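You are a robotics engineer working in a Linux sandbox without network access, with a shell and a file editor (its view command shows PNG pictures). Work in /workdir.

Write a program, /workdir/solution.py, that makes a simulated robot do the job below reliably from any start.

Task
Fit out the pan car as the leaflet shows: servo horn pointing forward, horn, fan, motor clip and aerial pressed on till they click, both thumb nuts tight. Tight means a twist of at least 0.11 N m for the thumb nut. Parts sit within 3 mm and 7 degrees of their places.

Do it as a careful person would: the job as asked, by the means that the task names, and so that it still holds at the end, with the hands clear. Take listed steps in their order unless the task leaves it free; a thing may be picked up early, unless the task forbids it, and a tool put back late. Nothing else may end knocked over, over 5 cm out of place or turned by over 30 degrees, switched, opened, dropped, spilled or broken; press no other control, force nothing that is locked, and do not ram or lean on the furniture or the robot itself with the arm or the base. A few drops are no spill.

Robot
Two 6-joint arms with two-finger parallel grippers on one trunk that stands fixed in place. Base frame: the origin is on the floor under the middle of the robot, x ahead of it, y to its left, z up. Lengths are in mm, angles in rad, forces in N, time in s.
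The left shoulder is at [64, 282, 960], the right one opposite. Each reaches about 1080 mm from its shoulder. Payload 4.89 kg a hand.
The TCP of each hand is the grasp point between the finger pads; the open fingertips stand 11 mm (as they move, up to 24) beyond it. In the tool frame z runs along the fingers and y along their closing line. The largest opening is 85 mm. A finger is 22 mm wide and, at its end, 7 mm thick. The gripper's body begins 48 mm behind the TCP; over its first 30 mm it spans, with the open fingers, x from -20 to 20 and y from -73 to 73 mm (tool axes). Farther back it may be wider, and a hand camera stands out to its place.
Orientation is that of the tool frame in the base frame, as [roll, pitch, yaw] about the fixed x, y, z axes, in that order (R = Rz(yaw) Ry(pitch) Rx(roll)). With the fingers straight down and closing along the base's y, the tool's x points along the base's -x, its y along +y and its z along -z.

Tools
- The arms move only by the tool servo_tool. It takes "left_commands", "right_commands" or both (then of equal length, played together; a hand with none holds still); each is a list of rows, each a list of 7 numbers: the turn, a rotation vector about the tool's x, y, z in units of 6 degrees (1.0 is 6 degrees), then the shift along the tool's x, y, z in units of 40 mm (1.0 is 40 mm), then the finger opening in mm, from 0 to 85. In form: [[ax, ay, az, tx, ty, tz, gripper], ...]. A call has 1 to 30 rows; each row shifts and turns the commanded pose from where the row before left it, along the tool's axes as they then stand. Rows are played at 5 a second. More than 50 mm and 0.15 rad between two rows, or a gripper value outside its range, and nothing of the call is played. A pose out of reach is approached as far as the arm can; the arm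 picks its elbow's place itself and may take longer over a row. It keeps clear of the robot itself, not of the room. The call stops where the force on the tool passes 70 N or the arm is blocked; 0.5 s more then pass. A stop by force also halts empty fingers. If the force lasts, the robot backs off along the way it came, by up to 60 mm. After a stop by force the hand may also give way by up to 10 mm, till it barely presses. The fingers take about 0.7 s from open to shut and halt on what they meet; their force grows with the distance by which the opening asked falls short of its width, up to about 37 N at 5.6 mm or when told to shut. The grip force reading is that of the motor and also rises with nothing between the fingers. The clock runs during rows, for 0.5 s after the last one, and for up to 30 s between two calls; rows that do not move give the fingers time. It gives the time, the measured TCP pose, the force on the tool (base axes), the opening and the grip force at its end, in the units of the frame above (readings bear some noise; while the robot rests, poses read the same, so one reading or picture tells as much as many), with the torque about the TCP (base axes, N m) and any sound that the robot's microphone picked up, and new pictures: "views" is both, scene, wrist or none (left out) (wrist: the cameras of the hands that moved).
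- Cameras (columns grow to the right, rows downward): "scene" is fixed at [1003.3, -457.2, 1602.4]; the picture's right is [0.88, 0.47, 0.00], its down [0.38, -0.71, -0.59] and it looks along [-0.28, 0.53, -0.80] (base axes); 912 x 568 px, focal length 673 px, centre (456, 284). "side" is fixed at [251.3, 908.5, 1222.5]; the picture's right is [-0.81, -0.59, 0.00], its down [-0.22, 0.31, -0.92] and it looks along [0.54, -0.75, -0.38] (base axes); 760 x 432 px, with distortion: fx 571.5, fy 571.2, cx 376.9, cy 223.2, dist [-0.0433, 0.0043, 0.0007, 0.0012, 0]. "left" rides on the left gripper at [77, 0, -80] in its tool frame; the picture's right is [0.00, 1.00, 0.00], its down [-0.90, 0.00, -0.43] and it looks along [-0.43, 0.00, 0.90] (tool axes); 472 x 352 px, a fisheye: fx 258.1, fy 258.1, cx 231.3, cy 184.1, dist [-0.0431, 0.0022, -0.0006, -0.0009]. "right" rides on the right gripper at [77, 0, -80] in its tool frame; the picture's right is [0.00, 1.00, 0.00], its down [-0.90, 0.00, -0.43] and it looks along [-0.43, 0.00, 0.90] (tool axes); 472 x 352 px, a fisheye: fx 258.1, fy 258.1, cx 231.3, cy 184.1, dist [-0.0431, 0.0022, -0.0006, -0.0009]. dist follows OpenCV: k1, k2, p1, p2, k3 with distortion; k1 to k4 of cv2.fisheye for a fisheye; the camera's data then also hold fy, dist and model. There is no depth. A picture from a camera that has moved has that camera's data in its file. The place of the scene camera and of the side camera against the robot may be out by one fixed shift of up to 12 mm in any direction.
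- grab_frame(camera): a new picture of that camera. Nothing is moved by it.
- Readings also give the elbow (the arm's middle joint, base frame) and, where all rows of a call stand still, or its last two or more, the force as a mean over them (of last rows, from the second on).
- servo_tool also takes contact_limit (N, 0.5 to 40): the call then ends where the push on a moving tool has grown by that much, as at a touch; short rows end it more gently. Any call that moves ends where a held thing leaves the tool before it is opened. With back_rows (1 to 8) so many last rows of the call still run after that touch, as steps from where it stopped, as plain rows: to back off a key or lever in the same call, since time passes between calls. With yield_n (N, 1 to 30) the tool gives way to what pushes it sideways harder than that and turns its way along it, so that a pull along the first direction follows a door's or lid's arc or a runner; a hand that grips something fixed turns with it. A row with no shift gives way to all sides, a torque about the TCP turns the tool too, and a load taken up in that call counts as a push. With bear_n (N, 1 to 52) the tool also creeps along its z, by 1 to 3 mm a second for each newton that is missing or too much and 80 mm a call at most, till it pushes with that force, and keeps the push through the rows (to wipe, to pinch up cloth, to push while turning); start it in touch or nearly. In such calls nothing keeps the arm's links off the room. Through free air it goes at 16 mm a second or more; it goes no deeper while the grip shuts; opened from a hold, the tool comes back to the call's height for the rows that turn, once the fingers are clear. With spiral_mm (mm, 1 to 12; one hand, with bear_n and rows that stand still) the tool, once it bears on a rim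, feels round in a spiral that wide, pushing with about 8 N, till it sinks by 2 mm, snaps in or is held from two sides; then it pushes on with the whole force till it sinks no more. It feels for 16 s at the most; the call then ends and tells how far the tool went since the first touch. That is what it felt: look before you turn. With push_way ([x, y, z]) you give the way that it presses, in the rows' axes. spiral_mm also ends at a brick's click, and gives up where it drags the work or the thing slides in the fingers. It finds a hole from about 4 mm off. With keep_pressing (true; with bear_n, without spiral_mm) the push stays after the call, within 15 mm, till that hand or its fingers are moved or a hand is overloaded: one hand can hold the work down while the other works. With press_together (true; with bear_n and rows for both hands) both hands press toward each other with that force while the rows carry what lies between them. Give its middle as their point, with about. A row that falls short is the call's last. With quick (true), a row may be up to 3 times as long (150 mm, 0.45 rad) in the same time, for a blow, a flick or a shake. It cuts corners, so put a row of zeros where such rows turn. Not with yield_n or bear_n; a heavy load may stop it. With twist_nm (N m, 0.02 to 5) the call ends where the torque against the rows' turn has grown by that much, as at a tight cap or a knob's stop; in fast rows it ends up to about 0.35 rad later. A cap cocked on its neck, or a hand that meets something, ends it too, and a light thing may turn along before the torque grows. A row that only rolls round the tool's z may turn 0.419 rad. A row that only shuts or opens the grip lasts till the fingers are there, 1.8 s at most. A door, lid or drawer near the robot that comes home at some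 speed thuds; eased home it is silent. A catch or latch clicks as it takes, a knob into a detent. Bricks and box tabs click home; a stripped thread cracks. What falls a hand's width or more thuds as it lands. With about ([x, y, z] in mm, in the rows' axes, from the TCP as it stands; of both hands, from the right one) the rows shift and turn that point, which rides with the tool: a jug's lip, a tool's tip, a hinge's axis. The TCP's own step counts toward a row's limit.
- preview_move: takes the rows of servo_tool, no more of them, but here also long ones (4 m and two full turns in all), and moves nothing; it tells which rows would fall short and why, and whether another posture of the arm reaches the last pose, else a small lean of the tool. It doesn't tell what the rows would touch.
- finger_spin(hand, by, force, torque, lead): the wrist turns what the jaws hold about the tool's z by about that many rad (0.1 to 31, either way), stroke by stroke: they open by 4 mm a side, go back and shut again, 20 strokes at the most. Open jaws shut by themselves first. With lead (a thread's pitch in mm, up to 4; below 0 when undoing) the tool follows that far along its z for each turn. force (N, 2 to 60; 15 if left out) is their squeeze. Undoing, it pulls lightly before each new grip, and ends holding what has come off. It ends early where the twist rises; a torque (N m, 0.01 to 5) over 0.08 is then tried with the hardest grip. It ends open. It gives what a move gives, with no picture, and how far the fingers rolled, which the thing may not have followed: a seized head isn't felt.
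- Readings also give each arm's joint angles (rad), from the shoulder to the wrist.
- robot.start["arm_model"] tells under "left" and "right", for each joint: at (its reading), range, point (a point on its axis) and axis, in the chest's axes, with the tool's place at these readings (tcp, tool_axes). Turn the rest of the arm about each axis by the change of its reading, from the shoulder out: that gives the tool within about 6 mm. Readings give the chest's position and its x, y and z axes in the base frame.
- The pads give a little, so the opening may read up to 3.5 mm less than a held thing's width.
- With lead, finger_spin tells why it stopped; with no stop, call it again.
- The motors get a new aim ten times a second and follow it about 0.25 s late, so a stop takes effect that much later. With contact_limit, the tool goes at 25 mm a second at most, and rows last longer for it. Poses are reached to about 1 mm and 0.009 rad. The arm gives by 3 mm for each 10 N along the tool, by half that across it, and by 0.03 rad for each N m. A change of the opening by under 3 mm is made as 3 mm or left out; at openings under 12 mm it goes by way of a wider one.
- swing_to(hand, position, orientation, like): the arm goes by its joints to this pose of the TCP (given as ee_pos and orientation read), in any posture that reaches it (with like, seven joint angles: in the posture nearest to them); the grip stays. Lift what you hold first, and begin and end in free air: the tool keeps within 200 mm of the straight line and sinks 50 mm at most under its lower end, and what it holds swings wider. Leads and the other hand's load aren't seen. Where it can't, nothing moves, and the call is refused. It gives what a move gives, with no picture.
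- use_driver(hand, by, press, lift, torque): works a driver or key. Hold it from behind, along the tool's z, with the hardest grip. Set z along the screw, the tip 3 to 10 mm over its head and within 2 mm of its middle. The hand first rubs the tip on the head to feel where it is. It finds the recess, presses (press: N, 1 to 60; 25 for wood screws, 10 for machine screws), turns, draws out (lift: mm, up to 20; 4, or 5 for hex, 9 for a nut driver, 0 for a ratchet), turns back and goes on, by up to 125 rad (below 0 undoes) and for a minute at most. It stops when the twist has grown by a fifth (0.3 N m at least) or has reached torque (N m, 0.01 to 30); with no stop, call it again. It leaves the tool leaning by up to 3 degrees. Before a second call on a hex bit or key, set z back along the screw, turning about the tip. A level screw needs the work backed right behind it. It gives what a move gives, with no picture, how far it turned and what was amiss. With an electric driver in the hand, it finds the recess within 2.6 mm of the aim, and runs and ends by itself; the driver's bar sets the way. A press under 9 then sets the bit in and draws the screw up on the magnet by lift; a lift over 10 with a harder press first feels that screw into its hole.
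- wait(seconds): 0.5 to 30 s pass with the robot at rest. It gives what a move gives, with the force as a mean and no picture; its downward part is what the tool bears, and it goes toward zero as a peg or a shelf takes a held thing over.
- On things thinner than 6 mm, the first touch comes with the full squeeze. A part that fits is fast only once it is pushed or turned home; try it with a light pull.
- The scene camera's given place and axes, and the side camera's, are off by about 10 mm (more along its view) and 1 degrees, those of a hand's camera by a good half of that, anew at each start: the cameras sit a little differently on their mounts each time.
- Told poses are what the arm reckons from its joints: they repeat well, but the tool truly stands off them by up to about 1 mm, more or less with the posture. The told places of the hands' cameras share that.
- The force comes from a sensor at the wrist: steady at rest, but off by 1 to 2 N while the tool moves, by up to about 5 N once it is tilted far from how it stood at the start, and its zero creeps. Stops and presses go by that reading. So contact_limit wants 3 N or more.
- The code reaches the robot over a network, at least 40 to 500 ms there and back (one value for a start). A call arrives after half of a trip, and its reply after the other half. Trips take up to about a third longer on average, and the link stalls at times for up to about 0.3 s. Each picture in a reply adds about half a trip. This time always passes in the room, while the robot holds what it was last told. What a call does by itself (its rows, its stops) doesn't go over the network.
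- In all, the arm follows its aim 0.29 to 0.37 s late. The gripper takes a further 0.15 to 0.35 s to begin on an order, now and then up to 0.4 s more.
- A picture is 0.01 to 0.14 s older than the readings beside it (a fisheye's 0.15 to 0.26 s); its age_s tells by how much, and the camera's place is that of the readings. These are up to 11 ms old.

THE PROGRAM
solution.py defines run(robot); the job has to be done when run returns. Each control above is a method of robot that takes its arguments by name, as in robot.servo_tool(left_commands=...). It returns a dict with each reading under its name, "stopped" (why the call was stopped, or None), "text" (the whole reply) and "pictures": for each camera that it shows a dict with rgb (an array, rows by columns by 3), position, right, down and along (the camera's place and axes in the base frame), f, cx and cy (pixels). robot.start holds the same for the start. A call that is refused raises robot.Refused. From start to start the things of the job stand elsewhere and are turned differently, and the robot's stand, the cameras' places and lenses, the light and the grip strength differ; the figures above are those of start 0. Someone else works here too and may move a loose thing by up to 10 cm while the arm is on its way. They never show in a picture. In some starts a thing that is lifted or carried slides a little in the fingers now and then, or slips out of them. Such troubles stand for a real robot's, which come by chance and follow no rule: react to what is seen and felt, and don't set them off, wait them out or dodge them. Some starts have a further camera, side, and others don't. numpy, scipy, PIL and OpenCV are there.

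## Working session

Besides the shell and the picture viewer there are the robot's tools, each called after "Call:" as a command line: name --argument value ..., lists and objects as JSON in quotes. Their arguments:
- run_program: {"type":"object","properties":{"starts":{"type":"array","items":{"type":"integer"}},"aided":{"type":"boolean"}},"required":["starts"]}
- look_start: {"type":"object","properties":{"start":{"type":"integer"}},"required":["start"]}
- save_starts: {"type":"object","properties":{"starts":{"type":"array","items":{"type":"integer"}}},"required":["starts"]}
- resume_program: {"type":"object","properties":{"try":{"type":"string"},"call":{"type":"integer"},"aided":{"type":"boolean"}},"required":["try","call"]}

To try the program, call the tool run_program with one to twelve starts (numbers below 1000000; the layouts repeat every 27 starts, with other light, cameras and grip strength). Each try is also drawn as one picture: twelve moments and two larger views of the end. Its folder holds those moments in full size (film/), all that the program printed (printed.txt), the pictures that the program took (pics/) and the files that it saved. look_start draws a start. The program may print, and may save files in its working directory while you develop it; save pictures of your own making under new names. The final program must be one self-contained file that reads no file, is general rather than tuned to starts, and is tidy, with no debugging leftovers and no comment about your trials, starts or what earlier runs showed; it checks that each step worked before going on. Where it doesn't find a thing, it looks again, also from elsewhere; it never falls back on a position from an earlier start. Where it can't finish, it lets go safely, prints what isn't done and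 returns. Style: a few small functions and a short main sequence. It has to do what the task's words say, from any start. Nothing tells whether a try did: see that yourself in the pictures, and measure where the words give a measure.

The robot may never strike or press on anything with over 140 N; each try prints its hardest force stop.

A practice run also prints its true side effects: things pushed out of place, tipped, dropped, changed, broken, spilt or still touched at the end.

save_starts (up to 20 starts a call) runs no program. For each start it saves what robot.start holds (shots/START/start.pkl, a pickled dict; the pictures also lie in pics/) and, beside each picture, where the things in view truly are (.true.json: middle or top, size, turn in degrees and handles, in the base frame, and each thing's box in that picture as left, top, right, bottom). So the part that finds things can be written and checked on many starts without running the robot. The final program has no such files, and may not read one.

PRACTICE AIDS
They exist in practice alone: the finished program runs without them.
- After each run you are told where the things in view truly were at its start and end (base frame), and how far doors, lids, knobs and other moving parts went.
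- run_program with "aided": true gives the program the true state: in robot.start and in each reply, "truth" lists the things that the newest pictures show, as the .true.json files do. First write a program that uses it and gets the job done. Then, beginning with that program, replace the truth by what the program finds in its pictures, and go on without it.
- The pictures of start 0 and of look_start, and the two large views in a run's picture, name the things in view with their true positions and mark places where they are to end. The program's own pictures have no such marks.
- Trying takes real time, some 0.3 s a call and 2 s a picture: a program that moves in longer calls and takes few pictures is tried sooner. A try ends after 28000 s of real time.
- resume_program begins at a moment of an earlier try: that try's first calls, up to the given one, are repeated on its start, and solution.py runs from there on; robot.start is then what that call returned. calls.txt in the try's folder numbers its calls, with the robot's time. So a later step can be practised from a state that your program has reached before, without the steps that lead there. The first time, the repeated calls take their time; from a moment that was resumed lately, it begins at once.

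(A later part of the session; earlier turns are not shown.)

```bash
cd /workdir; cat src/e_hand.py src/f_bench.py src/g_plan.py
```

```text
# ---------------------------------------------------------------- the hands

DOWN = turn(y=180)
STRETCH = 814
GIVE = 0.5


def raised(T, height):
    return shift(z=height) @ T


def tilt(T):
    """How far the fingers are from pointing straight down."""
    return np.degrees(np.arccos(np.clip(-T[..., 2, 2], -1, 1)))


@lru_cache(None)
def gripper_shape(opening):
    return Shape(gripper(opening) + [prism(oblong(19, 25), -90, -48)], 0)


class Hand:
    """One arm. Rows build on the commanded pose, so that pose is tracked here."""

    def __init__(self, robot, side):
        self.robot, self.side, self.reply = robot, side, robot.start
        self.sign = 1 if side == 'left' else -1
        self.base = np.add(robot.start['chest position'], robot.start['arm_model'][side]['point'][0])
        self.pose, self.opening, self.clicks, self.calibrated = self.measured(), 85.0, 0, False
        self.load, self.held_shape, self.hold, self.grasp = None, None, None, None
        camera = robot.start['pictures'][side]
        axes = Rotation.from_matrix(np.c_[camera['right'], camera['down'], camera['along']]).as_matrix()
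        self.mount = inverse(self.pose) @ frame(camera['position'], axes)

    def reading(self, name):
        return np.array(self.reply[f'{self.side}_{name}'], float)

    def measured(self):
        return frame(self.reading('ee_pos'), Rotation.from_euler('xyz', self.reading('orientation')).as_matrix())

    def posture(self, T):
        """For tool poses: the span of the two long links, the last joint's angle and the arm's bearing."""
        wrist = T[..., :3, 3] - 242 * T[..., :3, 2] - self.base
        bearing = (np.arctan2(wrist[..., 1], wrist[..., 0])
                   + self.sign * np.arcsin(134 / np.maximum(np.linalg.norm(wrist[..., :2], axis=-1), 135)))
        side = np.stack([-np.sin(bearing), np.cos(bearing), 0 * bearing], axis=-1)
        link = unit(np.cross(T[..., :3, 2], side))
        roll = np.arctan2(-(T[..., :3, 1] * link).sum(-1), -(T[..., :3, 0] * link).sum(-1))
        return np.linalg.norm(wrist - 100 * link + self.sign * 134 * side, axis=-1), np.degrees(roll), np.degrees(bearing)

    def reaches(self, T):
        span, roll, _ = self.posture(T)
        return (span < STRETCH) & (abs(roll) < 168)

    def drawn_in(self, T):
        """The pose, moved towards the arm's foot as far as is needed to reach it."""
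        inward = shift(*unit(self.base[:2] - T[:2, 3]))
        while self.posture(T)[0] > STRETCH + 1:
            T = inward @ T
        return T

    def way(self, start, goal):
        """Poses a row apart, easing in and out, and turning the way that the last joint allows."""
        def coordinates(T):
            lean = unit(np.cross((0, 0, -1), T[:3, 2])) * tilt(T)
            _, roll, bearing = self.posture(T)
            yaw = heading(turn(*-lean) @ T @ DOWN)
            return np.r_[T[:3, 3], lean, yaw + 360 * round((roll + bearing - yaw) / 360)]

        a, b = coordinates(start), coordinates(goal)
        length = max(np.linalg.norm((b - a)[:3]) / 42, (np.linalg.norm((b - a)[3:6]) + abs(b - a)[6]) / 8)
        pace = np.r_[0.35, np.ones(int(np.ceil(length - 0.7))), 0.35] if length > 0.15 else np.ones(1)
        steps = a + np.cumsum(pace)[:, None] / pace.sum() * (b - a)
        return [self.drawn_in(shift(*c[:3]) @ turn(*c[3:6]) @ turn(z=c[6]) @ DOWN) for c in steps]

    def call(self, control, **arguments):
        try:
            self.reply = control(**arguments)
        except self.robot.Refused as refusal:
            self.pose = self.measured()
            raise Trouble(refusal) from refusal

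    def play(self, poses, look=False, **options):
        """Plays poses as rows; returns whether a touch that was asked for ended them."""
        while poses:
            batch, poses, rows = poses[:30], poses[30:], []
            for T in batch:
                step, self.pose = inverse(self.pose) @ T, T
                rows.append(np.r_[spin_of(step) / 6, step[:3, 3] / 40, self.opening].tolist())
            views = 'wrist' if look and not poses else 'none'
            rows = DEV.drop(self, rows, options)  #D
            self.call(self.robot.servo_tool, **{f'{self.side}_commands': rows}, views=views, **options)
            DEV.called(self, rows, options)  #D
            self.clicks += 'snap' in self.reply['text']
            stopped = self.reply['stopped']
            if stopped or 'bear_n' in options:
                self.pose = raised(self.pose, (self.measured() - self.pose)[2, 3])
            distance, angle = gap(self.pose, self.measured())
            if distance > 2.5 or angle > 1.5 or 'spiral_mm' in options:
                self.pose = self.measured()
            if self.load and (self.width() < self.opening + 0.4 or 'left the tool' in (stopped or '')):
                self.load.fall(self.pose @ self.hold)
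                self.load = None
                raise Trouble('it slipped from the fingers')
            if stopped and 'as much as was asked' not in stopped and 'spiral_mm' not in options:
                raise Trouble(stopped)
            if stopped:
                return True
        return False

    def move(self, *goals, rest=0, look=False, **options):
        poses = [self.pose]
        for goal in goals:
            poses += self.way(poses[-1], goal) if max(gap(poses[-1], goal)) > 0.01 else []
        return self.play(poses[1:] + poses[-1:] * max(rest, 2 * look), look, **options)

    def align(self, goal):
        """Goes to a goal nearby by the readings: pressing and spinning leave the commanded pose unknown."""
        for _ in range(3):
            self.pose = self.measured()
            self.move(goal, rest=1)
            if gap(goal, self.measured())[0] < 1:
                break

    def bear(self, force, **options):
        """Pushes straight down; the commanded pose then lies deeper by what the arm gave, and is brought back."""
        self.play([self.pose] * 8, bear_n=force, push_way=(-self.pose[2, :3]).tolist(), **options)
        if not self.reply['stopped']:
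            rest, self.pose = self.pose, raised(self.pose, GIVE * force * self.pose[2, 2])
            self.play([rest])

    def spin(self, **how):
        """Turns what lies between the fingers; returns why that stopped early, if it did."""
        self.call(self.robot.finger_spin, hand=self.side, **how)
        DEV.called(self, [], {'j6': self.reading('joint angles')[-1]})  #D
        self.pose = self.measured()
        return self.reply['stopped'] or ''

    def set_opening(self, opening):
        self.opening = float(np.clip(opening, 0, 85))
        self.play([self.pose] * 3)

    def width(self):
        return float(self.reading('gripper_width'))

    def view(self):
        """What the camera sees from where the hand rests."""
        if self.side not in self.reply.get('pictures', {}):
            self.move(look=True)
        error = inverse(self.pose) @ self.measured()
        self.pose = self.pose @ shift(*0.4 * error[:3, 3]) @ turn(*0.25 * spin_of(error))
        return View(self.reply['pictures'][self.side], self.pose @ self.mount, [(gripper_shape(round(self.width())), self.pose)])

    def calibrate(self, views):
        """Finds how the camera truly sits, from the open fingers, which stand still in all its pictures."""
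        still = dict(views[0].picture, rgb=np.percentile([view.rgb for view in views], 60, axis=0))
        view, fingers, best = View(still, self.mount), Shape(gripper(85), 1), (0, None)
        for offset in itertools.product((-5, 5), repeat=3):
            T = shift(*offset)
            for spread in ((3, 3, 3, 0.2, 0.2, 0.2), (1, 1, 1, 0.5, 0.5, 0.5)):
                T, met = fit(fingers, T, [view], spread)
            best = max(best, (met, T), key=first)
        if best[0] < 0.35:
            raise Trouble(f'the {self.side} camera does not show its fingers')
        self.mount, self.calibrated = inverse(best[1]) @ self.mount, True
        for view in views:
            view.eye = view.blockers[0][1] @ self.mount

# ---------------------------------------------------------------- what is known of the table

class Bench:
    """The car, its parts and the things that only stand in the way."""

    def __init__(self):
        self.chassis, self.car, self.parts, self.bystanders = Shape(chassis(), 2), None, parts_list(), []
        self.edge, self.home, self.car_lost = None, None, True

    def seat(self, part):
        return self.car @ shift(*part.seat)

    def twin(self, part, T):
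        """Of the ways in which the part can sit on the car, the one nearest to T (in the car's frame)."""
        return min(part.twins(shift(*part.seat)), key=lambda twin: gap(self.car @ twin, T)[1])

    def holds(self, part):
        """Whether the part was last seen in its seat; till it is fastened it may stand proud and lean."""
        error = inverse(self.car @ self.twin(part, part.pose)) @ part.pose
        sunk = error[:3, 3] - (0, 0, np.clip(error[2, 3], 0, part.proud * part.loose))
        turned = spin_of(error) * (1, 1, part.symmetry <= 4) / ((15, 15, 3.3) if part.loose else 6.5)
        return np.linalg.norm(sunk) < 2.8 and np.linalg.norm(turned) < 1

    def things(self, but=None):
        """Shape and pose of everything whose place is known."""
        parts = [(part.shape, self.seat(part) if part.fitted else part.pose) for part in self.parts if part is not but]
        return [(shape, T) for shape, T in self.bystanders + [(self.chassis, self.car)] + parts if T is not None]

    def find_car(self, chart):
        mounted = [(rings + part.seat, colour) for part in self.parts if part.fitted for rings, colour in part.shape.solids]
        car = Shape(self.chassis.solids + mounted, 2)
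        places = chart.search(car, [turn(z=yaw) for yaw in range(0, 360, 8)]) + [self.car] * (self.car is not None)
        best = max((settle(chart.witnesses(car, T), car, T) for T in places), key=lambda sighting: sighting.score)
        self.car, self.car_lost = best.pose, False
        DEV.log(' car', best.score, DEV.rv(self.car))  #D

    def find_bystanders(self, chart):
        self.bystanders = [(Shape(leaflet(), 0), chart.bright_edge(420, range(-30, 31)))]
        for shape, yaws in ((Shape(shell(), 0), range(0, 180, 4)), (Shape(wooden_rest(), 0), range(0, 90, 15))):
            self.bystanders += [(shape, T) for T in chart.search(shape, [turn(z=yaw) for yaw in yaws], least=0.4)[:1]]

    def sightings(self, chart, part, former):
        """How the part might lie: as it did, flat on the free table or, if it was shaken and a pair of views shows it, anyhow."""
        def sight_at(T, free=False):
            return settle(chart.witnesses(part.shape, T, others), part.shape, T, others, free)

        others, stances = self.things(but=part), part.shaken and len(chart.views) > 1
        allowed = (chart.places[..., 0] > 595) * part.credit(chart.places) * ~chart.footprints(others, 2)
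        rests = part.rests(12, stances)
        found = [sight_at(T) for T in former + (chart.search(part.shape, rests, allowed) if stances or not part.shaken else [])]
        if stances and (180, 0) in part.stances:
            found.append(sight_at(max(found, key=lambda sighting: sighting.score).pose @ shift(z=part.shape.high[2]) @ turn(x=180)))
        if stances and len(chart.views) == 2:
            places = np.concatenate([chart.points(height)[::2, ::2] for height in range(5, 70, 6)])
            relief = Relief(others)
            for sighting in (sight_at(T, free=True) for T in tumbled(chart.views, part.shape, places)):
                level = part.levelled(sighting.pose)
                if level is not None:
                    found.append(sight_at(level))
                if level is None or relief.crowds(part.shape, sighting.pose):
                    found.append(Sighting(sighting.pose, 0.9 * sighting.score, 0.8 * sighting.proof - 8))
        return found

    def find_part(self, chart, part):
        """Takes the likeliest sighting of a part as its pose, and returns that sighting's score."""
        def place(T):
            return apply(T, part.shape.middle)[:2]

        def merit(sighting):
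            expected = any(np.linalg.norm(place(sighting.pose) - place(T)) < 10 for T in former)
            return (sighting.score + 0.1 * expected) * part.credit(place(sighting.pose))

        def proof(sighting):
            return sighting.proof + 8 * any(gap(sighting.pose, twin)[1] < 45 for T in former for twin in part.twins(T))

        former = [] if part.pose is None else [part.pose]
        found = self.sightings(chart, part, former)
        best = max(found, key=merit)
        if part.shaken:
            best = max((rival for rival in found if rival.score >= 0.75 * best.score
                        and np.linalg.norm(place(rival.pose) - place(best.pose)) < 10), key=proof)
        part.pose = best.pose
        DEV.log(' find', part.name, np.array([f.score for f in found]), np.array([f.pose[2, 2] for f in found]).round(), np.array([f.proof for f in found]).round() if part.shaken else '', DEV.rv(part.pose))  #D
        return best.score

# ---------------------------------------------------------------- choosing grasps and ways

HOVER = 45


class Relief:
    """The heights of things over the table, for telling where a hand has room."""
    CORNER = np.array([400, -700], np.float32)

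    def __init__(self, things):
        self.heights = np.zeros((1800, 1100), np.uint8)
        solids = [apply(T, rings).reshape(-1, 3) - (*self.CORNER, TABLE) for shape, T in things for rings, _ in shape.solids]
        for corners in sorted(solids, key=lambda corners: corners[:, 2].max()):
            outline = cv2.convexHull(np.int32(16 * corners[:, :2]))
            cv2.fillConvexPoly(self.heights, outline, min(round(corners[:, 2].max()), 255), shift=4)
        self.grown = {margin: cv2.dilate(self.heights, disc(margin)) for margin in (1, 3, 9)}

    def room(self, poses, points, margin):
        """For each pose, how far the lowest of its points stays above whatever is within margin of it."""
        x, y, z = np.moveaxis(np.float32(poses[:, :3, :3]) @ points.T + np.float32(poses[:, :3, 3:]), 1, 0)
        rows, columns = np.int32(y - self.CORNER[1] + 0.5), np.int32(x - self.CORNER[0] + 0.5)
        return (z - self.grown[margin].take(rows * self.heights.shape[1] + columns, mode='clip')).min(1) - TABLE

    def crowds(self, shape, T):
        """Whether anything lies under or against the shape."""
        return self.room(shift(z=TABLE)[None], np.float32(apply(T, shape.points) * (1, 1, 0)), 3)[0] < 0

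    def free_spots(self, low, high, radius):
        """The roomiest place near the robot in each strip of a stretch of the table."""
        (left, bottom), (right, top) = np.int32(np.subtract([low, high], self.CORNER))
        free = cv2.distanceTransform(np.uint8((self.heights == 0) & (np.arange(self.heights.shape[1]) > left)), cv2.DIST_L2, 5)
        for row in range(bottom, top - 100, 100):
            strip = np.minimum(free[row:row + 100, left:right], radius + 70) - np.arange(right - left) / 20
            y, x = np.unravel_index(strip.argmax(), strip.shape)
            if free[row + y, left + x] > radius + 8:
                yield self.CORNER + (left + x, row + y)


def effort(hand, part, T, relief, hover=HOVER, slack=10, fuss=1.0, skews=(0,)):
    """For each grasp: how hard it is to hold the part so at T (infinite if it can't be done), and the part's pose then.

    With a skew the fingers come down at an angle to the part and turn it on the table as they shut.
    """
    costs, stands = [], []
    for twin, skew in itertools.product(part.twins(T), skews):
        centres, widths = apply(twin, [grasp.centre for grasp in part.grasps]), np.array([grasp.width for grasp in part.grasps])
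        stand = np.repeat([turn(z=skew) @ twin], len(centres), axis=0)
        stand[:, :3, 3] += centres - apply(turn(z=skew), centres)
        poses = stand @ np.array([grasp.pose for grasp in part.grasps])
        able = (tilt(poses) < 62) & hand.reaches(poses) & hand.reaches(raised(poses, hover))
        able &= gape(widths, skew) + slack < 88
        cost = fuss * (tilt(poses) / 50) ** 2 + abs(hand.posture(poses)[1]) / 1000 + 3 * bool(skew) + abs(skew) / 10
        for width in set(widths[able]):
            (fingers, bulk), tried = hand_points(width, gape(width, skew) + slack), widths == width
            able[able & tried] = relief.room(poses[able & tried], fingers, 1) > 1.2
            able[able & tried] = relief.room(poses[able & tried], bulk, 3) > 3
            cost[able & tried] += 6 * (relief.room(poses[able & tried], bulk, 9) < 4)
        if skew:
            able[able] = relief.room(stand[able], np.float32(part.shape.points), 1) > -1
        costs.append(np.where(able, cost, np.inf))
        stands.append(stand)
    return np.min(costs, 0), np.array(stands)[np.argmin(costs, 0), np.arange(len(part.grasps))]


def stopovers(hands, bench, part, relief, awkward):
    """The ways of leaving the part on a free place: the efforts and poses of putting it down, and the efforts of taking it again.

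    One that can't be turned all the way may be left leaning, so that it tips over into its usual stance.
    """
    def efforts(T):
        return [np.array(both) for both in zip(*(effort(hand, part, T, relief, HOVER + 15, 14) for hand in hands))]

    def distance(spot):
        return np.linalg.norm(spot - part.middle()[:2])

    rests = part.rests(45 if awkward else 30, tumbled=awkward or part.pose[2, 2] < 0.5)
    radius = max(np.linalg.norm(apply(rest, part.shape.corners)[:, :2], axis=1).max() for rest in rests)
    spots = sorted(relief.free_spots((bench.edge - 10, -250), (860, 560), radius), key=distance)
    for spot, rest in itertools.product(spots[:3 if awkward else None], rests):
        take, twins = efforts(shift(*spot, TABLE) @ rest)
        yield take + distance(spot) / 3000, twins, take
        if awkward:
            put, twins = efforts(shift(*spot, TABLE + 4) @ rest)
            yield put + 3, twins, take
        for lean in ((60, 0), (-60, 0), (0, 40), (0, -40))[::part.symmetry] * (awkward and bool(rest[2, 2] > 0.9)):
            put, twins = efforts(shift(*spot, TABLE + 4) @ lying(part.shape, rest @ turn(*lean)))
            yield put + 12, twins, take


def plan(hands, bench, part, awkward=False):
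    """The next carry: its hand, its grasp and the part's poses at both ends; None if no grasp reaches the part.

    The left hand seats every part. One that it can't take well goes by way of a free place on the table,
    and so does one that may lean on something.
    """
    relief = Relief(bench.things(but=part))
    part = replace(part, grasps=part.grasps + makeshifts(part.shape)) if awkward else part
    holds, crowded = np.array([grasp.cost for grasp in part.grasps]), relief.crowds(part.shape, part.pose)
    skews = [0] if awkward or part.is_round(part.pose) else range(-60, 61, 10)
    takes, sources = map(np.array, zip(*(effort(hand, part, part.pose, relief, skews=skews) for hand in hands)))
    (direct, indirect), (seats, stops) = np.full((2, *takes.shape), np.inf), np.zeros((2, *sources.shape))
    seat = raised(bench.seat(part), 3 * (part.fastening == 'screw'))
    direct[0], seats[0] = effort(hands[0], part, seat, relief, part.entry + 12, 1, part.fuss)
    direct[0, holds > MAKESHIFT] = np.inf
    if takes.min() < np.inf and (crowded or (takes + holds + direct).min() > 1 + (holds + direct).min()):
        for put, twins, take in list(stopovers(hands, bench, part, relief, awkward)) * 3:
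            through = put + 1 + (take + holds + np.minimum(direct, indirect)).min()
            stops[through < indirect] = twins[through < indirect]
            indirect = np.minimum(indirect, through)
    seated = (direct < indirect) & (not crowded)
    total, goals = takes + holds + np.where(seated, direct, indirect), np.where(seated[..., None, None], seats, stops)
    if total.min() == np.inf:
        return None
    side, index = np.unravel_index(total.argmin(), total.shape)
    DEV.log('  plan', part.name, 'CROWDED' * int(crowded), 'AWK' * awkward, total.min(), hands[side].side, 'tilts', tilt(sources[side, index] @ part.grasps[index].pose), tilt(goals[side, index] @ part.grasps[index].pose), 'w', part.grasps[index].width, 'c', np.array(part.grasps[index].centre).round(), 'to', goals[side, index][:3, 3].round(), round(np.degrees(np.arccos(np.clip(goals[side, index][2, 2], -1, 1)))))  #D
    return hands[side], part.grasps[index], sources[side, index], goals[side, index]


def pushes(hand, part, relief, whole, way, distance):
    """The tool poses from which the shut fingers can push a part that far along the way."""
    fingers, bulk = hand_points(0, 0)
    inward = np.cross((0, 0, 1), unit(np.r_[hand.base[:2] - part.middle()[:2], 0]))
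    for lean, yaw in itertools.product(range(0, 50, 10), range(0, 360, 90)):
        axes = turn(*lean * inward) @ turn(z=np.degrees(np.arctan2(way[1], way[0])) + yaw) @ DOWN @ shift(z=-fingertip(0))
        level = shift(*part.middle()[:2], TABLE + 2 - apply(axes, fingers)[:, 2].min()) @ axes
        starts = np.array([shift(*-back * way) @ level for back in range(12, 90, 3)])
        for start in starts[whole.room(starts, fingers, 3) > 1][:1]:
            path = np.array([shift(*step * way) @ start for step in np.linspace(0, distance + 4, 8)])
            if (hand.reaches(np.r_[path, raised(path, HOVER)]).all() and relief.room(path, fingers, 1).min() > 1
                    and relief.room(path, bulk, 3).min() > 3):
                yield start


def plan_nudge(hands, bench, part):
    """A push that brings a part to where it can be grasped: its hand, the tool's first pose and the shift."""
    relief, whole, options = Relief(bench.things(but=part)), Relief(bench.things()), []
    for angle, distance in itertools.product(range(0, 360, 20), (25, 50, 80)):
        way = turn(z=angle)[:3, 0]
        path = np.array([shift(*step * way) @ part.pose for step in np.linspace(8, distance, 8)])
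        if relief.room(path, np.float32(part.shape.points), 1).min() > -1 and path[-1][0, 3] > bench.edge + 20:
            ease = min(effort(hand, part, path[-1], relief, slack=22, skews=(-20, 0, 20))[0].min() for hand in hands)
            options += [(ease + distance / 50 + tilt(start) / 30, hand, start, distance * way)
                        for hand in hands if ease < np.inf for start in pushes(hand, part, relief, whole, way, distance)]
    if not options:
        raise Trouble('no grasp reaches it')
    DEV.log('  nudge', len(options), min(options, key=first)[0], min(options, key=first)[3], tilt(min(options, key=first)[2]))  #D
    return min(options, key=first)[1:]


def nearer(hand, bench, part):
    """The closest place to which the car can slide so that the hand stands upright over the part's seat."""
    loose = Relief(bench.bystanders + [(other.shape, other.pose) for other in bench.parts if not other.fitted])
    outline = np.float32(bench.chassis.points * (1, 1, 0))
    for distance, angle in itertools.product(range(0, 140, 5), sorted(range(-80, 81, 10), key=abs)):
        step = apply(turn(z=angle), np.r_[distance * unit(hand.base[:2] - bench.seat(part)[:2, 3]), 0])
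        if hand.posture(shift(*step) @ raised(bench.seat(part), 60) @ DOWN)[0] < STRETCH - 5 * bool(distance):
            path = np.array([shift(*share * step) @ bench.car for share in np.linspace(0, 1, 12)])
            if not distance or loose.room(path[1:], outline, 9).min() > -3:
                return path[-1]
    raise Trouble('there is no room to bring the car within reach')


def route(hand, bench, goal):
    """The poses over the hand and over the goal between which it passes, with its load, above all things."""
    relief, (fingers, bulk) = Relief(bench.things(but=hand.load)), hand_points(0, 85)
    load = apply(hand.hold, hand.load.shape.points[::4]) if hand.load else fingers[:0]
    points, ends = np.float32(np.r_[fingers[::3], bulk, load]), (hand.pose, goal)
    for level in np.arange(min(T[2, 3] for T in ends), 1150, 15):
        start, end = (hand.drawn_in(raised(T, max(level - T[2, 3], 0))) for T in ends)
        steps = np.array([start] + hand.way(start, end))
        if relief.room(np.r_[steps, (steps[1:] + steps[:-1]) / 2], points, 9).min() > 12:
            break
    return start, end
```

```bash
cd /workdir; cat src/h_work.py src/i_main.py src/z_dev.py m3.py
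```

```text
# ---------------------------------------------------------------- looking

FOUND = 0.3


def travel(hand, bench, goal, opening=None, look=False):
    """Goes to the goal over whatever is in between; the fingers change their opening once they are clear."""
    start, end = route(hand, bench, goal)
    if opening not in (None, hand.opening):
        hand.move(start)
        hand.opening = opening
    hand.move(start, end, goal, look=look)


def look_from(hand, bench, goal):
    """The view from the goal, or from as far above it as the wide open fingers need."""
    relief, points = Relief(bench.things()), np.concatenate(hand_points(0, 85))
    while relief.room(hand.drawn_in(goal)[None], points, 9)[0] < 4:
        goal = raised(goal, 5)
    travel(hand, bench, hand.drawn_in(goal), 85, look=True)
    return hand.view()


def look_down(hand, bench, place, aside=0):
    return look_from(hand, bench, shift(place[0], place[1] + aside, 900) @ turn(y=5) @ DOWN)


def park(hand):
    home = shift(560, 520 * hand.sign, 1000) @ DOWN
    if gap(hand.pose, home)[0] > 5:
        hand.move(hand.drawn_in(raised(hand.pose, max(920 - hand.pose[2, 3], 0))), home)


def survey(hands, bench):
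    """Looks over the whole table with both hand cameras and finds the car and the loose parts."""
    views = []
    for hand, lanes in zip(hands[::-1], ((-260, -60), (120, 320, 520, 700))):
        park(hands[hand.sign > 0])
        seen, hand.opening = [], 85
        for T in ([shift(760, y, 950) @ turn(y=5) for y in lanes] + [shift(930, y, 930) @ turn(y=-15) for y in lanes[::-1]]):
            hand.move(T @ DOWN, look=True)
            seen.append(hand.view())
        if not hand.calibrated:
            hand.calibrate(seen)
        views += seen
        [DEV.keep('survey', v) for v in seen]  #D
    coarse, fine = Chart(views, (590, -420), (1240, 860), 4), Chart(views, (590, -420), (1200, 800), 2)
    bench.find_bystanders(coarse)
    bench.find_car(coarse)
    for part in sorted(bench.parts, key=lambda part: (part.name == 'foam bumper', -np.ptp(part.shape.corners))):
        if not part.fitted and bench.find_part(fine, part) < FOUND and not part.shaken:
            part.shaken = True
            bench.find_part(fine, part)
    bench.edge = bench.edge or min(part.middle()[0] for part in bench.parts)


def look_round(hands, bench, part, place):
    """Looks for a part near a place and in its seat, from two sides; returns whether it and its neighbours were found."""
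    hand = min(hands, key=lambda hand: np.linalg.norm(hand.base[:2] - place) + 60 * (hand.sign < 0))
    park(hands[hand.sign > 0])
    views = [look_down(hand, bench, place, aside * hand.sign) for aside in (-40, 60)]
    DEV.scene('lost', views, hand, bench, part, place)  #D
    if np.linalg.norm(place - bench.seat(part)[:2, 3]) < 40:
        with suppress(Trouble):
            measure_seated(bench, part, views)
            return True
    for view in views:
        expect(view, bench.things(but=part))
    chart, former = Chart(views, place - 150, place + 150, 1.6), part.pose
    score = bench.find_part(chart, part)
    DEV.log('  again', score, DEV.error(hand, part.pose, part))  #D
    DEV.show('again', views[1], [(part.shape, part.pose)], part.middle(), 30 + np.ptp(part.shape.corners) / 2)  #D
    if score < 0.38:
        part.pose = former
        return False
    for view in views:
        view.backdrop[:] = 0
    neighbours = [other for other in bench.parts if not other.fitted and 0 < np.linalg.norm(other.middle()[:2] - place) < 90]
    return all(bench.find_part(Chart(views[1:], place - 150, place + 150, 1.6), other) > FOUND for other in neighbours if other is not part)


def find_again(hands, bench, part):
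    """Looks for a part where it last was, then on the car if it may have fallen there, and then over the whole table."""
    if bench.car_lost:
        park(hands[0])
        survey(hands, bench)
    middle = part.middle()[:2]
    ends = [end for end in apply(bench.car, [(-90, 0, 0), (90, 0, 0)])[:, :2] if 60 < np.linalg.norm(end - middle) < 300]
    if not any(look_round(hands, bench, part, place) for place in [middle] + ends * part.shaken):
        part.blanks.append(middle)
        survey(hands, bench)


def measure_car(bench, views, spread):
    others = [(part.shape, bench.seat(part)) for part in bench.parts if part.fitted]
    T, met = fit(bench.chassis, bench.car, views, spread, others=others)
    DEV.log('  car', met, DEV.rv(inverse(bench.car) @ T))  #D
    DEV.show('car', views[0], [(bench.chassis, T)] + others, (views[0].eye @ shift(z=150))[:3, 3], 90)  #D
    if met < 0.21:
        bench.car_lost = True
        raise Trouble('the car is not where it was')
    bench.car = T


def measure_hold(hand, view, spread):
    """Measures how the load sits in the fingers; returns the share of its edges that show.

    The spread is given at the pinched point: level along the pads, across them and upwards.
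    """
    T, along = hand.pose @ hand.hold, unit(np.cross(hand.pose[:3, 1], (0, 0, 1)))
    pivot = frame(apply(T, hand.grasp.centre), np.c_[along, np.cross((0, 0, 1), along), (0, 0, 1)])
    pose, met = fit(hand.held_shape, T, [view], spread, pivot)
    DEV.log('  hold', met, (pose - T)[:3, 3] @ hand.pose[:3, :3], spin_of(inverse(hand.pose) @ pose @ inverse(T) @ hand.pose), DEV.error(hand, pose))  #D
    DEV.keep('prior', view, T=T, pivot=pivot, name=hand.load.name, spread=spread)  #D
    DEV.show('hold', view, [(hand.held_shape, pose)], apply(pose, hand.load.shape.middle), 12 + np.ptp(hand.load.shape.corners) / 2)  #D
    hand.hold = inverse(hand.pose) @ pose
    return met


def measure_seated(bench, part, views):
    """Makes sure that the views show the part in its seat."""
    measure_car(bench, views, (1.5, 1.5, 0.5, 0.1, 0.1, 0.5))
    seat = raised(bench.car @ bench.twin(part, part.pose), part.loose * part.proud / 2)
    spread = (1.5, 1.5, 1.5, 3, 3, 5) if part.loose else (1.5, 1.5, 0.5, 1, 1, 3)
    pose, met = fit(part.shape, seat, views, spread, others=bench.things(but=part))
    DEV.log('  CHECK', part.name, met, DEV.rv(inverse(bench.car @ bench.twin(part, part.pose)) @ pose), 'loose' * part.loose)  #D
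    DEV.show('check', views[0], [(part.shape, pose)] + bench.things(but=part)[3:], apply(pose, part.shape.middle), 15 + np.ptp(part.shape.corners) / 2)  #D
    if met < 0.24:
        part.fall(seat)
    else:
        part.pose = pose
    if not bench.holds(part):
        raise Trouble('it does not show in its seat')


# ---------------------------------------------------------------- handling

def lower(hand, goal, opening):
    """Brings the open fingers straight down to the goal."""
    hand.set_opening(opening)
    hand.move(raised(goal, HOVER - 5), raised(goal, 20))
    if hand.move(goal, contact_limit=8):
        raise Trouble('the fingers met something')


def grip(hand, grasp, soft=False):
    hand.grasp = grasp
    hand.set_opening(0)
    hand.move(look=True)
    less, more = (28, 5) if soft or grasp.cost > MAKESHIFT else (5.5, 2.5)
    if not max(grasp.width - less, 0.6) < hand.width() < grasp.width + more:
        raise Trouble('the fingers did not shut on it')


def release(hand, margin, back, rise):
    hand.load = None
    hand.set_opening(max(hand.grasp.width + margin, 12))
    clear = hand.pose @ shift(z=-back)
    hand.move(clear, hand.drawn_in(raised(clear, rise)))


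def swivel(hand, part, grasp, T, skew):
    """Turns a part on the table some way towards T, with the open fingers astride it."""
    opening, pivot = gape(grasp.width, skew) + 6, shift(*apply(T, grasp.centre))
    lower(hand, T @ grasp.pose @ shift(z=fingertip(grasp.width) - fingertip(opening)), opening)
    turns = [pivot @ turn(z=angle * np.sign(skew)) @ inverse(pivot) for angle in range(3, 34, 3)]
    hand.play([step @ hand.pose for step in turns], contact_limit=8)
    hand.move(hand.drawn_in(raised(hand.pose, HOVER)))
    part.pose = turns[-2] @ part.pose


def sight(hand, bench, part, goal):
    """Goes above the goal and looks at the part; returns how it has moved from where it was thought to be."""
    expected, middle, points = part.pose, part.middle(), apply(part.pose, part.shape.points)
    view = look_from(hand, bench, raised(goal, HOVER))
    if view.sees(points, bench.things(but=part)).sum() < 0.7 * view.sees(points).sum():
        DEV.log('  hidden', view.sees(points, bench.things(but=part)).sum() / view.sees(points).sum())  #D
        view = look_down(hand, bench, middle)
        look_from(hand, bench, raised(goal, HOVER))
    DEV.scene('near', [view], hand, bench, part, middle)  #D
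    if part.shaken:
        expect(view, bench.things(but=part))
    score = bench.find_part(Chart([view], middle[:2] - 90, middle[:2] + 90, 1.2), part)
    seen = min(part.twins(part.pose), key=lambda twin: gap(twin, expected)[1])
    DEV.log('  seen', score, DEV.rv(inverse(expected) @ seen), DEV.error(hand, seen, part))  #D
    DEV.show('seen', view, [(part.shape, seen)], middle, 12 + np.ptp(part.shape.corners) / 2)  #D
    if score < FOUND:
        part.pose = expected
        raise Trouble('it is not where it was')
    part.pose = frame(seen[:3, 3], expected[:3, :3]) if part.is_round(seen) and gap(seen, expected)[1] < 90 else seen
    return part.pose @ inverse(expected)


def pick(hand, bench, part, grasp, T):
    """Takes the part, which will stand as T has it once the fingers are shut; returns False if a new plan is needed."""
    skew = min((heading(T @ inverse(twin)) for twin in part.twins(part.pose) if twin[2, :3] @ T[2, :3] > 0.99), key=abs)
    planned, T = T, sight(hand, bench, part, T @ grasp.pose) @ T
    if gap(planned, T)[0] > 8 or gap(planned, T)[1] > 8 or hand.posture(raised(T @ grasp.pose, 20))[0] > STRETCH + 1:
        return False
    if abs(skew) > 25:
        return swivel(hand, part, grasp, T, skew)
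    lower(hand, T @ grasp.pose, gape(grasp.width, skew) + 10)
    grip(hand, grasp, part.soft)
    view, play = hand.view(), 1 + abs(skew) / 10
    view.blockers += bench.things(but=part)
    hand.load, hand.hold, part.pose, part.fast = part, inverse(hand.pose) @ T, T, False
    hand.held_shape = part.squashed(hand.width()) if part.soft else part.shape
    with suppress(Trouble):
        measure_hold(hand, view, (play, 0.3, 0.01, 0.01, 0.01, 2 * play + part.rolls))
    hand.move(hand.drawn_in(raised(hand.pose, HOVER)))
    return True


def nudge(hands, bench, part):
    """Pushes a part that no grasp reaches over the table, with the shut fingertips."""
    hand, start, step = plan_nudge(hands, bench, part)
    park(hands[hand.sign > 0])
    moved = sight(hand, bench, part, raised(start, 20))
    if gap(moved @ start, start)[0] < 4:
        lower(hand, start, 0)
        hand.move(shift(*step + 4 * unit(step)) @ start, contact_limit=10)
        part.pose = shift(*(hand.pose - start)[:2, 3]) @ part.pose
        hand.move(raised(hand.pose, HOVER))


def set_down(hand, bench, T):
    """Lowers the load till it stands at T, and lets go."""
    goal, hand.load.pose = T @ inverse(hand.hold), T
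    travel(hand, bench, raised(goal, 30))
    hand.move(raised(goal, -10), contact_limit=4)
    release(hand, 9, *((25, HOVER - 15) if abs(goal[2, 1]) > 0.3 else (0, HOVER)))


def insert(hand, bench, twin):
    """Brings the load over its seat, measures both there, and lowers it in."""
    part = hand.load
    travel(hand, bench, raised(bench.car @ twin @ inverse(hand.hold), part.entry + 18), look=True)
    view = hand.view()
    _T, _m = fit(hand.held_shape, hand.pose @ hand.hold, [view], (3, 0.1, 3, 0.2, 6, 0.3), frame(apply(hand.pose @ hand.hold, hand.grasp.centre), hand.pose[:3, :3])); DEV.log('  wide', _m, (_T - hand.pose @ hand.hold)[:3, 3] @ hand.pose[:3, :3], spin_of(inverse(hand.pose) @ _T @ inverse(hand.hold)))  #D
    if measure_hold(hand, view, (0.1, 0.001, 3, 0.01, 0.3, 0.1)) < 0.1:
        raise Trouble('it sits askew in the fingers')
    view.blockers.append((part.shape, hand.pose @ hand.hold))
    measure_car(bench, [view], (2, 2, 0.5, 0.1, 0.1, 0.7))
    goal = bench.car @ twin @ inverse(hand.hold)
    hand.move(raised(goal, part.entry + 8), rest=1)
    if not hand.move(raised(goal, -9), contact_limit=5):
        raise Trouble('nothing bears it')
    DEV.log('  seated', (hand.pose - goal)[:3, 3])  #D
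    if (hand.pose - goal)[2, 3] > part.proud:
        hand.bear(8, spiral_mm=3)
        DEV.log('  spiral', (hand.pose - goal)[:3, 3])  #D
    if (hand.pose - goal)[2, 3] > part.proud:
        raise Trouble('it does not go in')


def press(hand, clicks):
    """Pushes down, harder and harder, till a further click is heard; returns whether one was."""
    for force in (18, 32, 50):
        if hand.clicks == clicks:
            hand.bear(force)
    return hand.clicks > clicks


def poke(hand, bench, part):
    """Presses a part that lies loose in its seat home with the shut fingertips; returns whether it clicked."""
    top, clicks = raised(bench.seat(part), part.shape.high[2]), hand.clicks
    poses = np.array([top @ turn(z=yaw) @ turn(y=180 + lean) @ shift(8 * np.sign(lean), 0, -fingertip(0))
                      for yaw in range(0, 360, 90) for lean in range(-30, 31, 5)])
    goal = min(poses[hand.reaches(raised(poses, 30))], key=lambda T: tilt(T) + abs(hand.posture(T)[1]) / 100)
    travel(hand, bench, raised(goal, 12), 0)
    hand.set_opening(0)
    hand.move(raised(goal, -4), contact_limit=5)
    clicked = press(hand, clicks)
    hand.move(raised(goal, 12))
    return clicked


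def screw(hand, bench, part):
    """Runs the nut that sits on its stud down, by its upper end; returns whether it came tight."""
    width = part.grasps[0].width
    goal = shift(*bench.seat(part)[:3, 3]) @ shift(z=8.9 + fingertip(width)) @ DOWN
    travel(hand, bench, raised(goal, 15), width + 10)
    for _ in range(9):
        hand.set_opening(width + 10)
        hand.align(goal)
        if stopped := hand.spin(by=7.7, force=20, torque=0.15, lead=0.3):
            break
    hand.set_opening(width + 10)
    hand.align(raised(hand.pose, 12))
    return 'torque asked for' in stopped


def seat(hand, bench, T):
    """Puts the load in its seat, turned as T has it, and lets go; what clicks in the grip is pressed home first."""
    part, clicks = hand.load, hand.clicks
    twin = bench.twin(part, T)
    insert(hand, bench, twin)
    part.pose = bench.car @ twin
    part.fast = part.fastening == 'press' and press(hand, clicks)
    release(hand, 4, 0, 12)


def fasten(hand, bench, part):
    """Looks at a part that was put in its seat; if it is still loose, fastens it and looks again."""
    measure_seated(bench, part, [look_from(hand, bench, raised(hand.pose, 35))])
    if part.loose:
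        part.fast = (screw if part.fastening == 'screw' else poke)(hand, bench, part)
        if not part.fast:
            raise Trouble('it does not get tight' if part.fastening == 'screw' else 'it does not click')
        measure_seated(bench, part, [look_from(hand, bench, raised(hand.pose, 35))])
    part.fitted = True


def slide_car(hand, bench, goal):
    """Takes the car by its battery and slides it over the table."""
    battery = next(part for part in bench.parts if part.name == 'battery')
    costs, stands = effort(hand, battery, bench.seat(battery), Relief(bench.things(but=battery)))
    holds, way = inverse(bench.car) @ stands @ np.array([grasp.pose for grasp in battery.grasps]), (goal - bench.car)[:3, 3]
    costs = np.where(hand.reaches(raised(goal @ holds, HOVER)), costs + [grasp.cost for grasp in battery.grasps], np.inf)
    if costs.min() == np.inf:
        raise Trouble('no grasp reaches the car')
    grasp, hold = battery.grasps[costs.argmin()], holds[costs.argmin()]
    measure_car(bench, [look_from(hand, bench, raised(bench.car @ hold, HOVER))], (2, 2, 0.5, 0.1, 0.1, 0.7))
    lower(hand, bench.car @ hold, grasp.width + 10)
    grip(hand, grasp)
    DEV.log('  slide', way)  #D
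    start = hand.pose
    try:
        hand.play([shift(*share * way) @ start for share in np.linspace(0, 1, 2 + int(np.linalg.norm(way) / 6))])
    finally:
        bench.car = shift(*(hand.pose - start)[:2, 3]) @ bench.car
        release(hand, 9, 0, HOVER)
    view = look_from(hand, bench, hand.pose)
    for spread in ((4, 4, 0.1, 0.1, 0.1, 2), (1.5, 1.5, 0.5, 0.1, 0.1, 0.7)):
        measure_car(bench, [view], spread)


def place_car(hands, bench, part):
    """Draws the car near for a nut that is out of reach, and puts it back afterwards."""
    goal = nearer(hands[0], bench, part) if part.fastening == 'screw' else bench.home
    if goal is not None and gap(goal, bench.car)[0] > (1 if part.fastening == 'screw' else 20):
        bench.home = bench.car if bench.home is None else bench.home
        park(hands[1])
        slide_car(hands[0], bench, goal)


def let_go(hands, bench):
    """Puts what the hands hold back where it was taken, and lifts them clear."""
    for hand in hands:
        with suppress(Trouble):
            if not hand.load and hand.width() > hand.opening + 1:
                hand.set_opening(max(hand.width(), hand.grasp.width if hand.grasp else 0) + 8)
            hand.move(hand.drawn_in(raised(hand.pose, max(TABLE + 110 - hand.pose[2, 3], 0))))
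            if hand.load:
                set_down(hand, bench, hand.load.pose)
        hand.load = None


def carry(hands, bench, part):
    """Takes the part to its seat, or to a better place on the table."""
    if not (planned := plan(hands, bench, part) or part.shaken and plan(hands, bench, part, awkward=True)):
        return nudge(hands, bench, part)
    hand, grasp, source, goal = planned
    park(hands[hand.sign > 0])
    if not pick(hand, bench, part, grasp, source):
        return
    if gap(goal, bench.seat(part))[0] < 15:
        return seat(hand, bench, goal)
    set_down(hand, bench, goal)
    if part.shaken:
        find_again(hands, bench, part)


def fit_part(hands, bench, part):
    """Brings the part to its seat and fastens it; after a mishap it finds the part again and goes on from there."""
    lost = False
    for _ in range(24):
        try:
            if lost:
                let_go(hands, bench)
                find_again(hands, bench, part)
                lost = False
            if bench.holds(part):
                return fasten(hands[0], bench, part)
            if part.fast and gap(part.pose, bench.seat(part))[0] < 8:
                break
            place_car(hands, bench, part)
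            carry(hands, bench, part)
        except Trouble as trouble:
            print(f'{part.name}: {trouble}')
            DEV.log('  TROUBLE', part.name, trouble); DEV.troubles += 1  #D
            if DEV.troubles > DEV.most: raise  #D
            lost = True
    raise Trouble(f'the {part.name} could not be fitted')


def run(robot):
    hands, bench = [Hand(robot, 'left'), Hand(robot, 'right')], Bench()
    try:
        survey(hands, bench)
        for part in bench.parts:
            DEV.log('==', part.name); DEV.state(hands, bench)  #D
            fit_part(hands, bench, part)
    except Trouble as trouble:
        print(f'Giving up: {trouble}.')
    finally:
        DEV.log('== END'); DEV.dump()  #D
        let_go(hands, bench)
        for hand in hands:
            with suppress(Trouble):
                park(hand)
    missing = [part.name for part in bench.parts if not part.fitted]
    print(f'Not done: {", ".join(missing)}.' if missing else 'The car is fitted out.')

class Dev:
    def __init__(s):
        s.f=None;s.views=[];s.ims=[];s.n=0;s.calls=0;s.truth=None;s.troubles=0;s.most=7
    def log(s,*a):
        if s.f is None:s.f=open('dev.txt','w')
        np.set_printoptions(suppress=True,linewidth=250,precision=2)
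        print(*[round(float(v),2) if isinstance(v,(float,np.floating)) else v for v in a],file=s.f,flush=True)
    def rv(s,T):return np.r_[T[:3,3],np.degrees(Rotation.from_matrix(T[:3,:3]).as_rotvec())]
    def called(s,h,rows,o):
        r=h.reply;s.calls+=1
        extra=[l for l in r['text'].split('\n') if l.strip() and not l.startswith(('t:','left_','right_','chest','left joints allow','right joints allow','truth'))]
        s.log(f'    #{s.calls} t{r["t"]}',h.side[0],len(rows),{k:v for k,v in o.items() if k!='push_way'} or '','at',h.measured()[:3,3].round(1),'err',(h.measured()[:3,3]-h.pose[:3,3]).round(1),'F',h.reading('force').round(1),'w',h.reading('gripper_width'),'STOP' if r['stopped'] else '',' | '.join(extra).replace('the force on the tool changed by as much as was asked','touch')[:600])
    def error(s,h,T,part=None):
        part=part or h.load;t=s.true(h,part,T)
        if not t:return ''
        return 'truth off (tool) %s tilt %s/%d'%(((t['centre']-apply(T,part.shape.middle))@h.pose[:3,:3]).round(1),t.get('tilt',0),np.degrees(np.arccos(np.clip(T[2,2],-1,1))))
    stress=False;dropped=set();fuse=None
    def drop(s,h,rows,o):
        s.fired=False
        if not s.stress or not h.load or o or h.load.name in s.dropped:return rows
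        T,ok=h.measured(),[]
        for r in rows:
            T=T@shift(*np.array(r[3:6])*40)@turn(*np.array(r[:3])*6);p=apply(inverse(s.bench.car),apply(T@h.hold,h.load.shape.middle))
            ok.append(abs(p[0])<180 and abs(p[1])<100 or not s.over)
        if s.fuse is None:s.fuse=int(s.rng.integers(0,s.span))
        if s.fuse>=sum(ok):s.fuse-=sum(ok);return rows
        k=int(np.flatnonzero(ok)[s.fuse]);s.fuse=None;s.dropped.add(h.load.name);w=min(h.grasp.width+10,85);s.log('  DROP',h.load.name,k,len(rows));s.fired=True
        k=max(k-2,0);rows=(rows+[[0]*7]*3)[:k+3];h.opening=w
        return (rows[:k]+[r[:6]+[w] for r in rows[k:]]+[[0]*6+[w]]*2)[:30]
    def true(s,h,part,T):
        tr=h.reply.get('truth') or []
        if isinstance(tr,dict):tr=tr.get('things',tr)
        key={'motor':'brushless motor','horn':'horn','servo':'steering servo','battery':'race battery','foam bumper':'foam'}.get(part.name,part.name.replace('left ','').replace('right ',''))
        c=apply(T,part.shape.middle)
        return min([t for t in tr if key in t['name']],key=lambda t:np.linalg.norm(t['centre']-c),default=None)
    def scene(s,tag,vs,h,bench,part,place):
        if part.shaken:s.keep(tag,vs[0],more=[dict(picture=v.picture,eye=v.eye,pose=v.blockers[0][1]) for v in vs[1:]],place=place[:2],name=part.name,truth=s.true(h,part,part.pose),car=bench.car,edge=bench.edge,by=[T for _,T in bench.bystanders],parts=[(p.pose,p.fitted) for p in bench.parts],blanks=list(part.blanks),call=s.calls)
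    def keep(s,tag,v,**k):
        s.views.append(dict(tag=tag,picture=v.picture,eye=v.eye,pose=v.blockers[0][1],width=round(2*v.blockers[0][0].solids[0][0][0,0,1]*-1-0.4),**k))
    def show(s,tag,v,items,c,half,n=300):
        s.keep(tag,v,poses=[T for _,T in items])
        c=np.asarray(c,float);d=c-v.eye[:3,3];L=np.linalg.norm(d);d/=L
        r=unit(v.eye[:3,0]-d*(d@v.eye[:3,0]));dn=np.cross(d,r);a=np.linspace(-half,half,n)
        qq=v.project(c+a[None,:,None]*r+a[:,None,None]*dn).astype(np.float32)
        im=cv2.remap(v.rgb[:,:,::-1],qq,None,cv2.INTER_CUBIC);im=(np.clip(im/230.,0,1)**0.7*255).astype(np.uint8)
        for k,(sh,T) in enumerate(items):
            try:e=Edges(v,sh,T,[o for j,o in enumerate(items) if j!=k])
            except Trouble:continue
            D=apply(T,e.points)-v.eye[:3,3];D=D[D@d>1];D=D*(L/(D@d))[:,None]
            for x,y in zip(D@r,D@dn):
                if max(abs(x),abs(y))<half:cv2.circle(im,(int(round((x+half)/2/half*(n-1)*16)),int(round((y+half)/2/half*(n-1)*16))),10,[(0,255,0),(0,255,255)][min(k,1)],-1,cv2.LINE_AA,4)
        cv2.putText(im,f'{s.n} #{s.calls} {tag}',(3,13),0,0.45,(255,255,0),1,cv2.LINE_AA)
        cv2.imwrite(f'o{s.n:03d}.png',im);s.n+=1
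    def state(s,hands,bench):
        import pickle
        pickle.dump(dict(car=bench.car,edge=bench.edge,home=bench.home,by=[T for _,T in bench.bystanders],parts=[(p.pose,p.fitted) for p in bench.parts],hands=[(h.pose,h.mount,h.opening,h.base) for h in hands]),open(f'state{s.calls:03d}.pkl','wb'))
    def restore(s,hands,bench,f):
        import pickle
        d=pickle.load(open(f,'rb'));bench.car=d['car'];bench.edge=d.get('edge',648);bench.home=d.get('home');bench.car_lost=False
        bench.bystanders=[(Shape(m(),0),T) for m,T in zip((leaflet,shell,wooden_rest),d['by'])]
        for p,(T,ft) in zip(bench.parts,d['parts']):p.pose,p.fitted=T,ft
        for h,v in zip(hands,d['hands']):h.pose,h.mount,h.opening,h.base=v;h.calibrated=True
    def dump(s):
        import pickle;pickle.dump(s.views,open('views.pkl','wb'))
DEV=Dev()


def screw(hand, bench, part):
    return True

def run(robot):
    import traceback
    hands, bench = [Hand(robot, 'left'), Hand(robot, 'right')], Bench()
    DEV.stress=True;DEV.rng=np.random.default_rng(int(robot.start['pictures']['left']['rgb'].sum()));DEV.span=8;DEV.most=5;DEV.over=True;DEV.bench=bench
    needs={'horn':'servo','fan':'speed controller','motor clip':'motor','strap':'battery','left thumb nut':'strap','right thumb nut':'strap','brace':'foam bumper'}
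    survey(hands, bench);by={p.name:p for p in bench.parts};import builtins;say=builtins.print;builtins.print=lambda *a,**k:say(*a,**k) if k else None
    for part in bench.parts:
        if part.name in needs and not by[needs[part.name]].fitted:continue
        DEV.log('==', part.name); DEV.state(hands, bench); DEV.troubles=0;DEV.fuse=None
        try:
            if 'nut' in part.name:
                part.seat=part.seat[:2]+(41,)
            fit_part(hands, bench, part)
        except Trouble as t:
            say('FAILED',part.name,t);DEV.log('FAILED',part.name);let_go(hands,bench)
        except Exception:
            say(traceback.format_exc()[-300:]); DEV.log(traceback.format_exc());break
    DEV.log('== END');DEV.dump()
```

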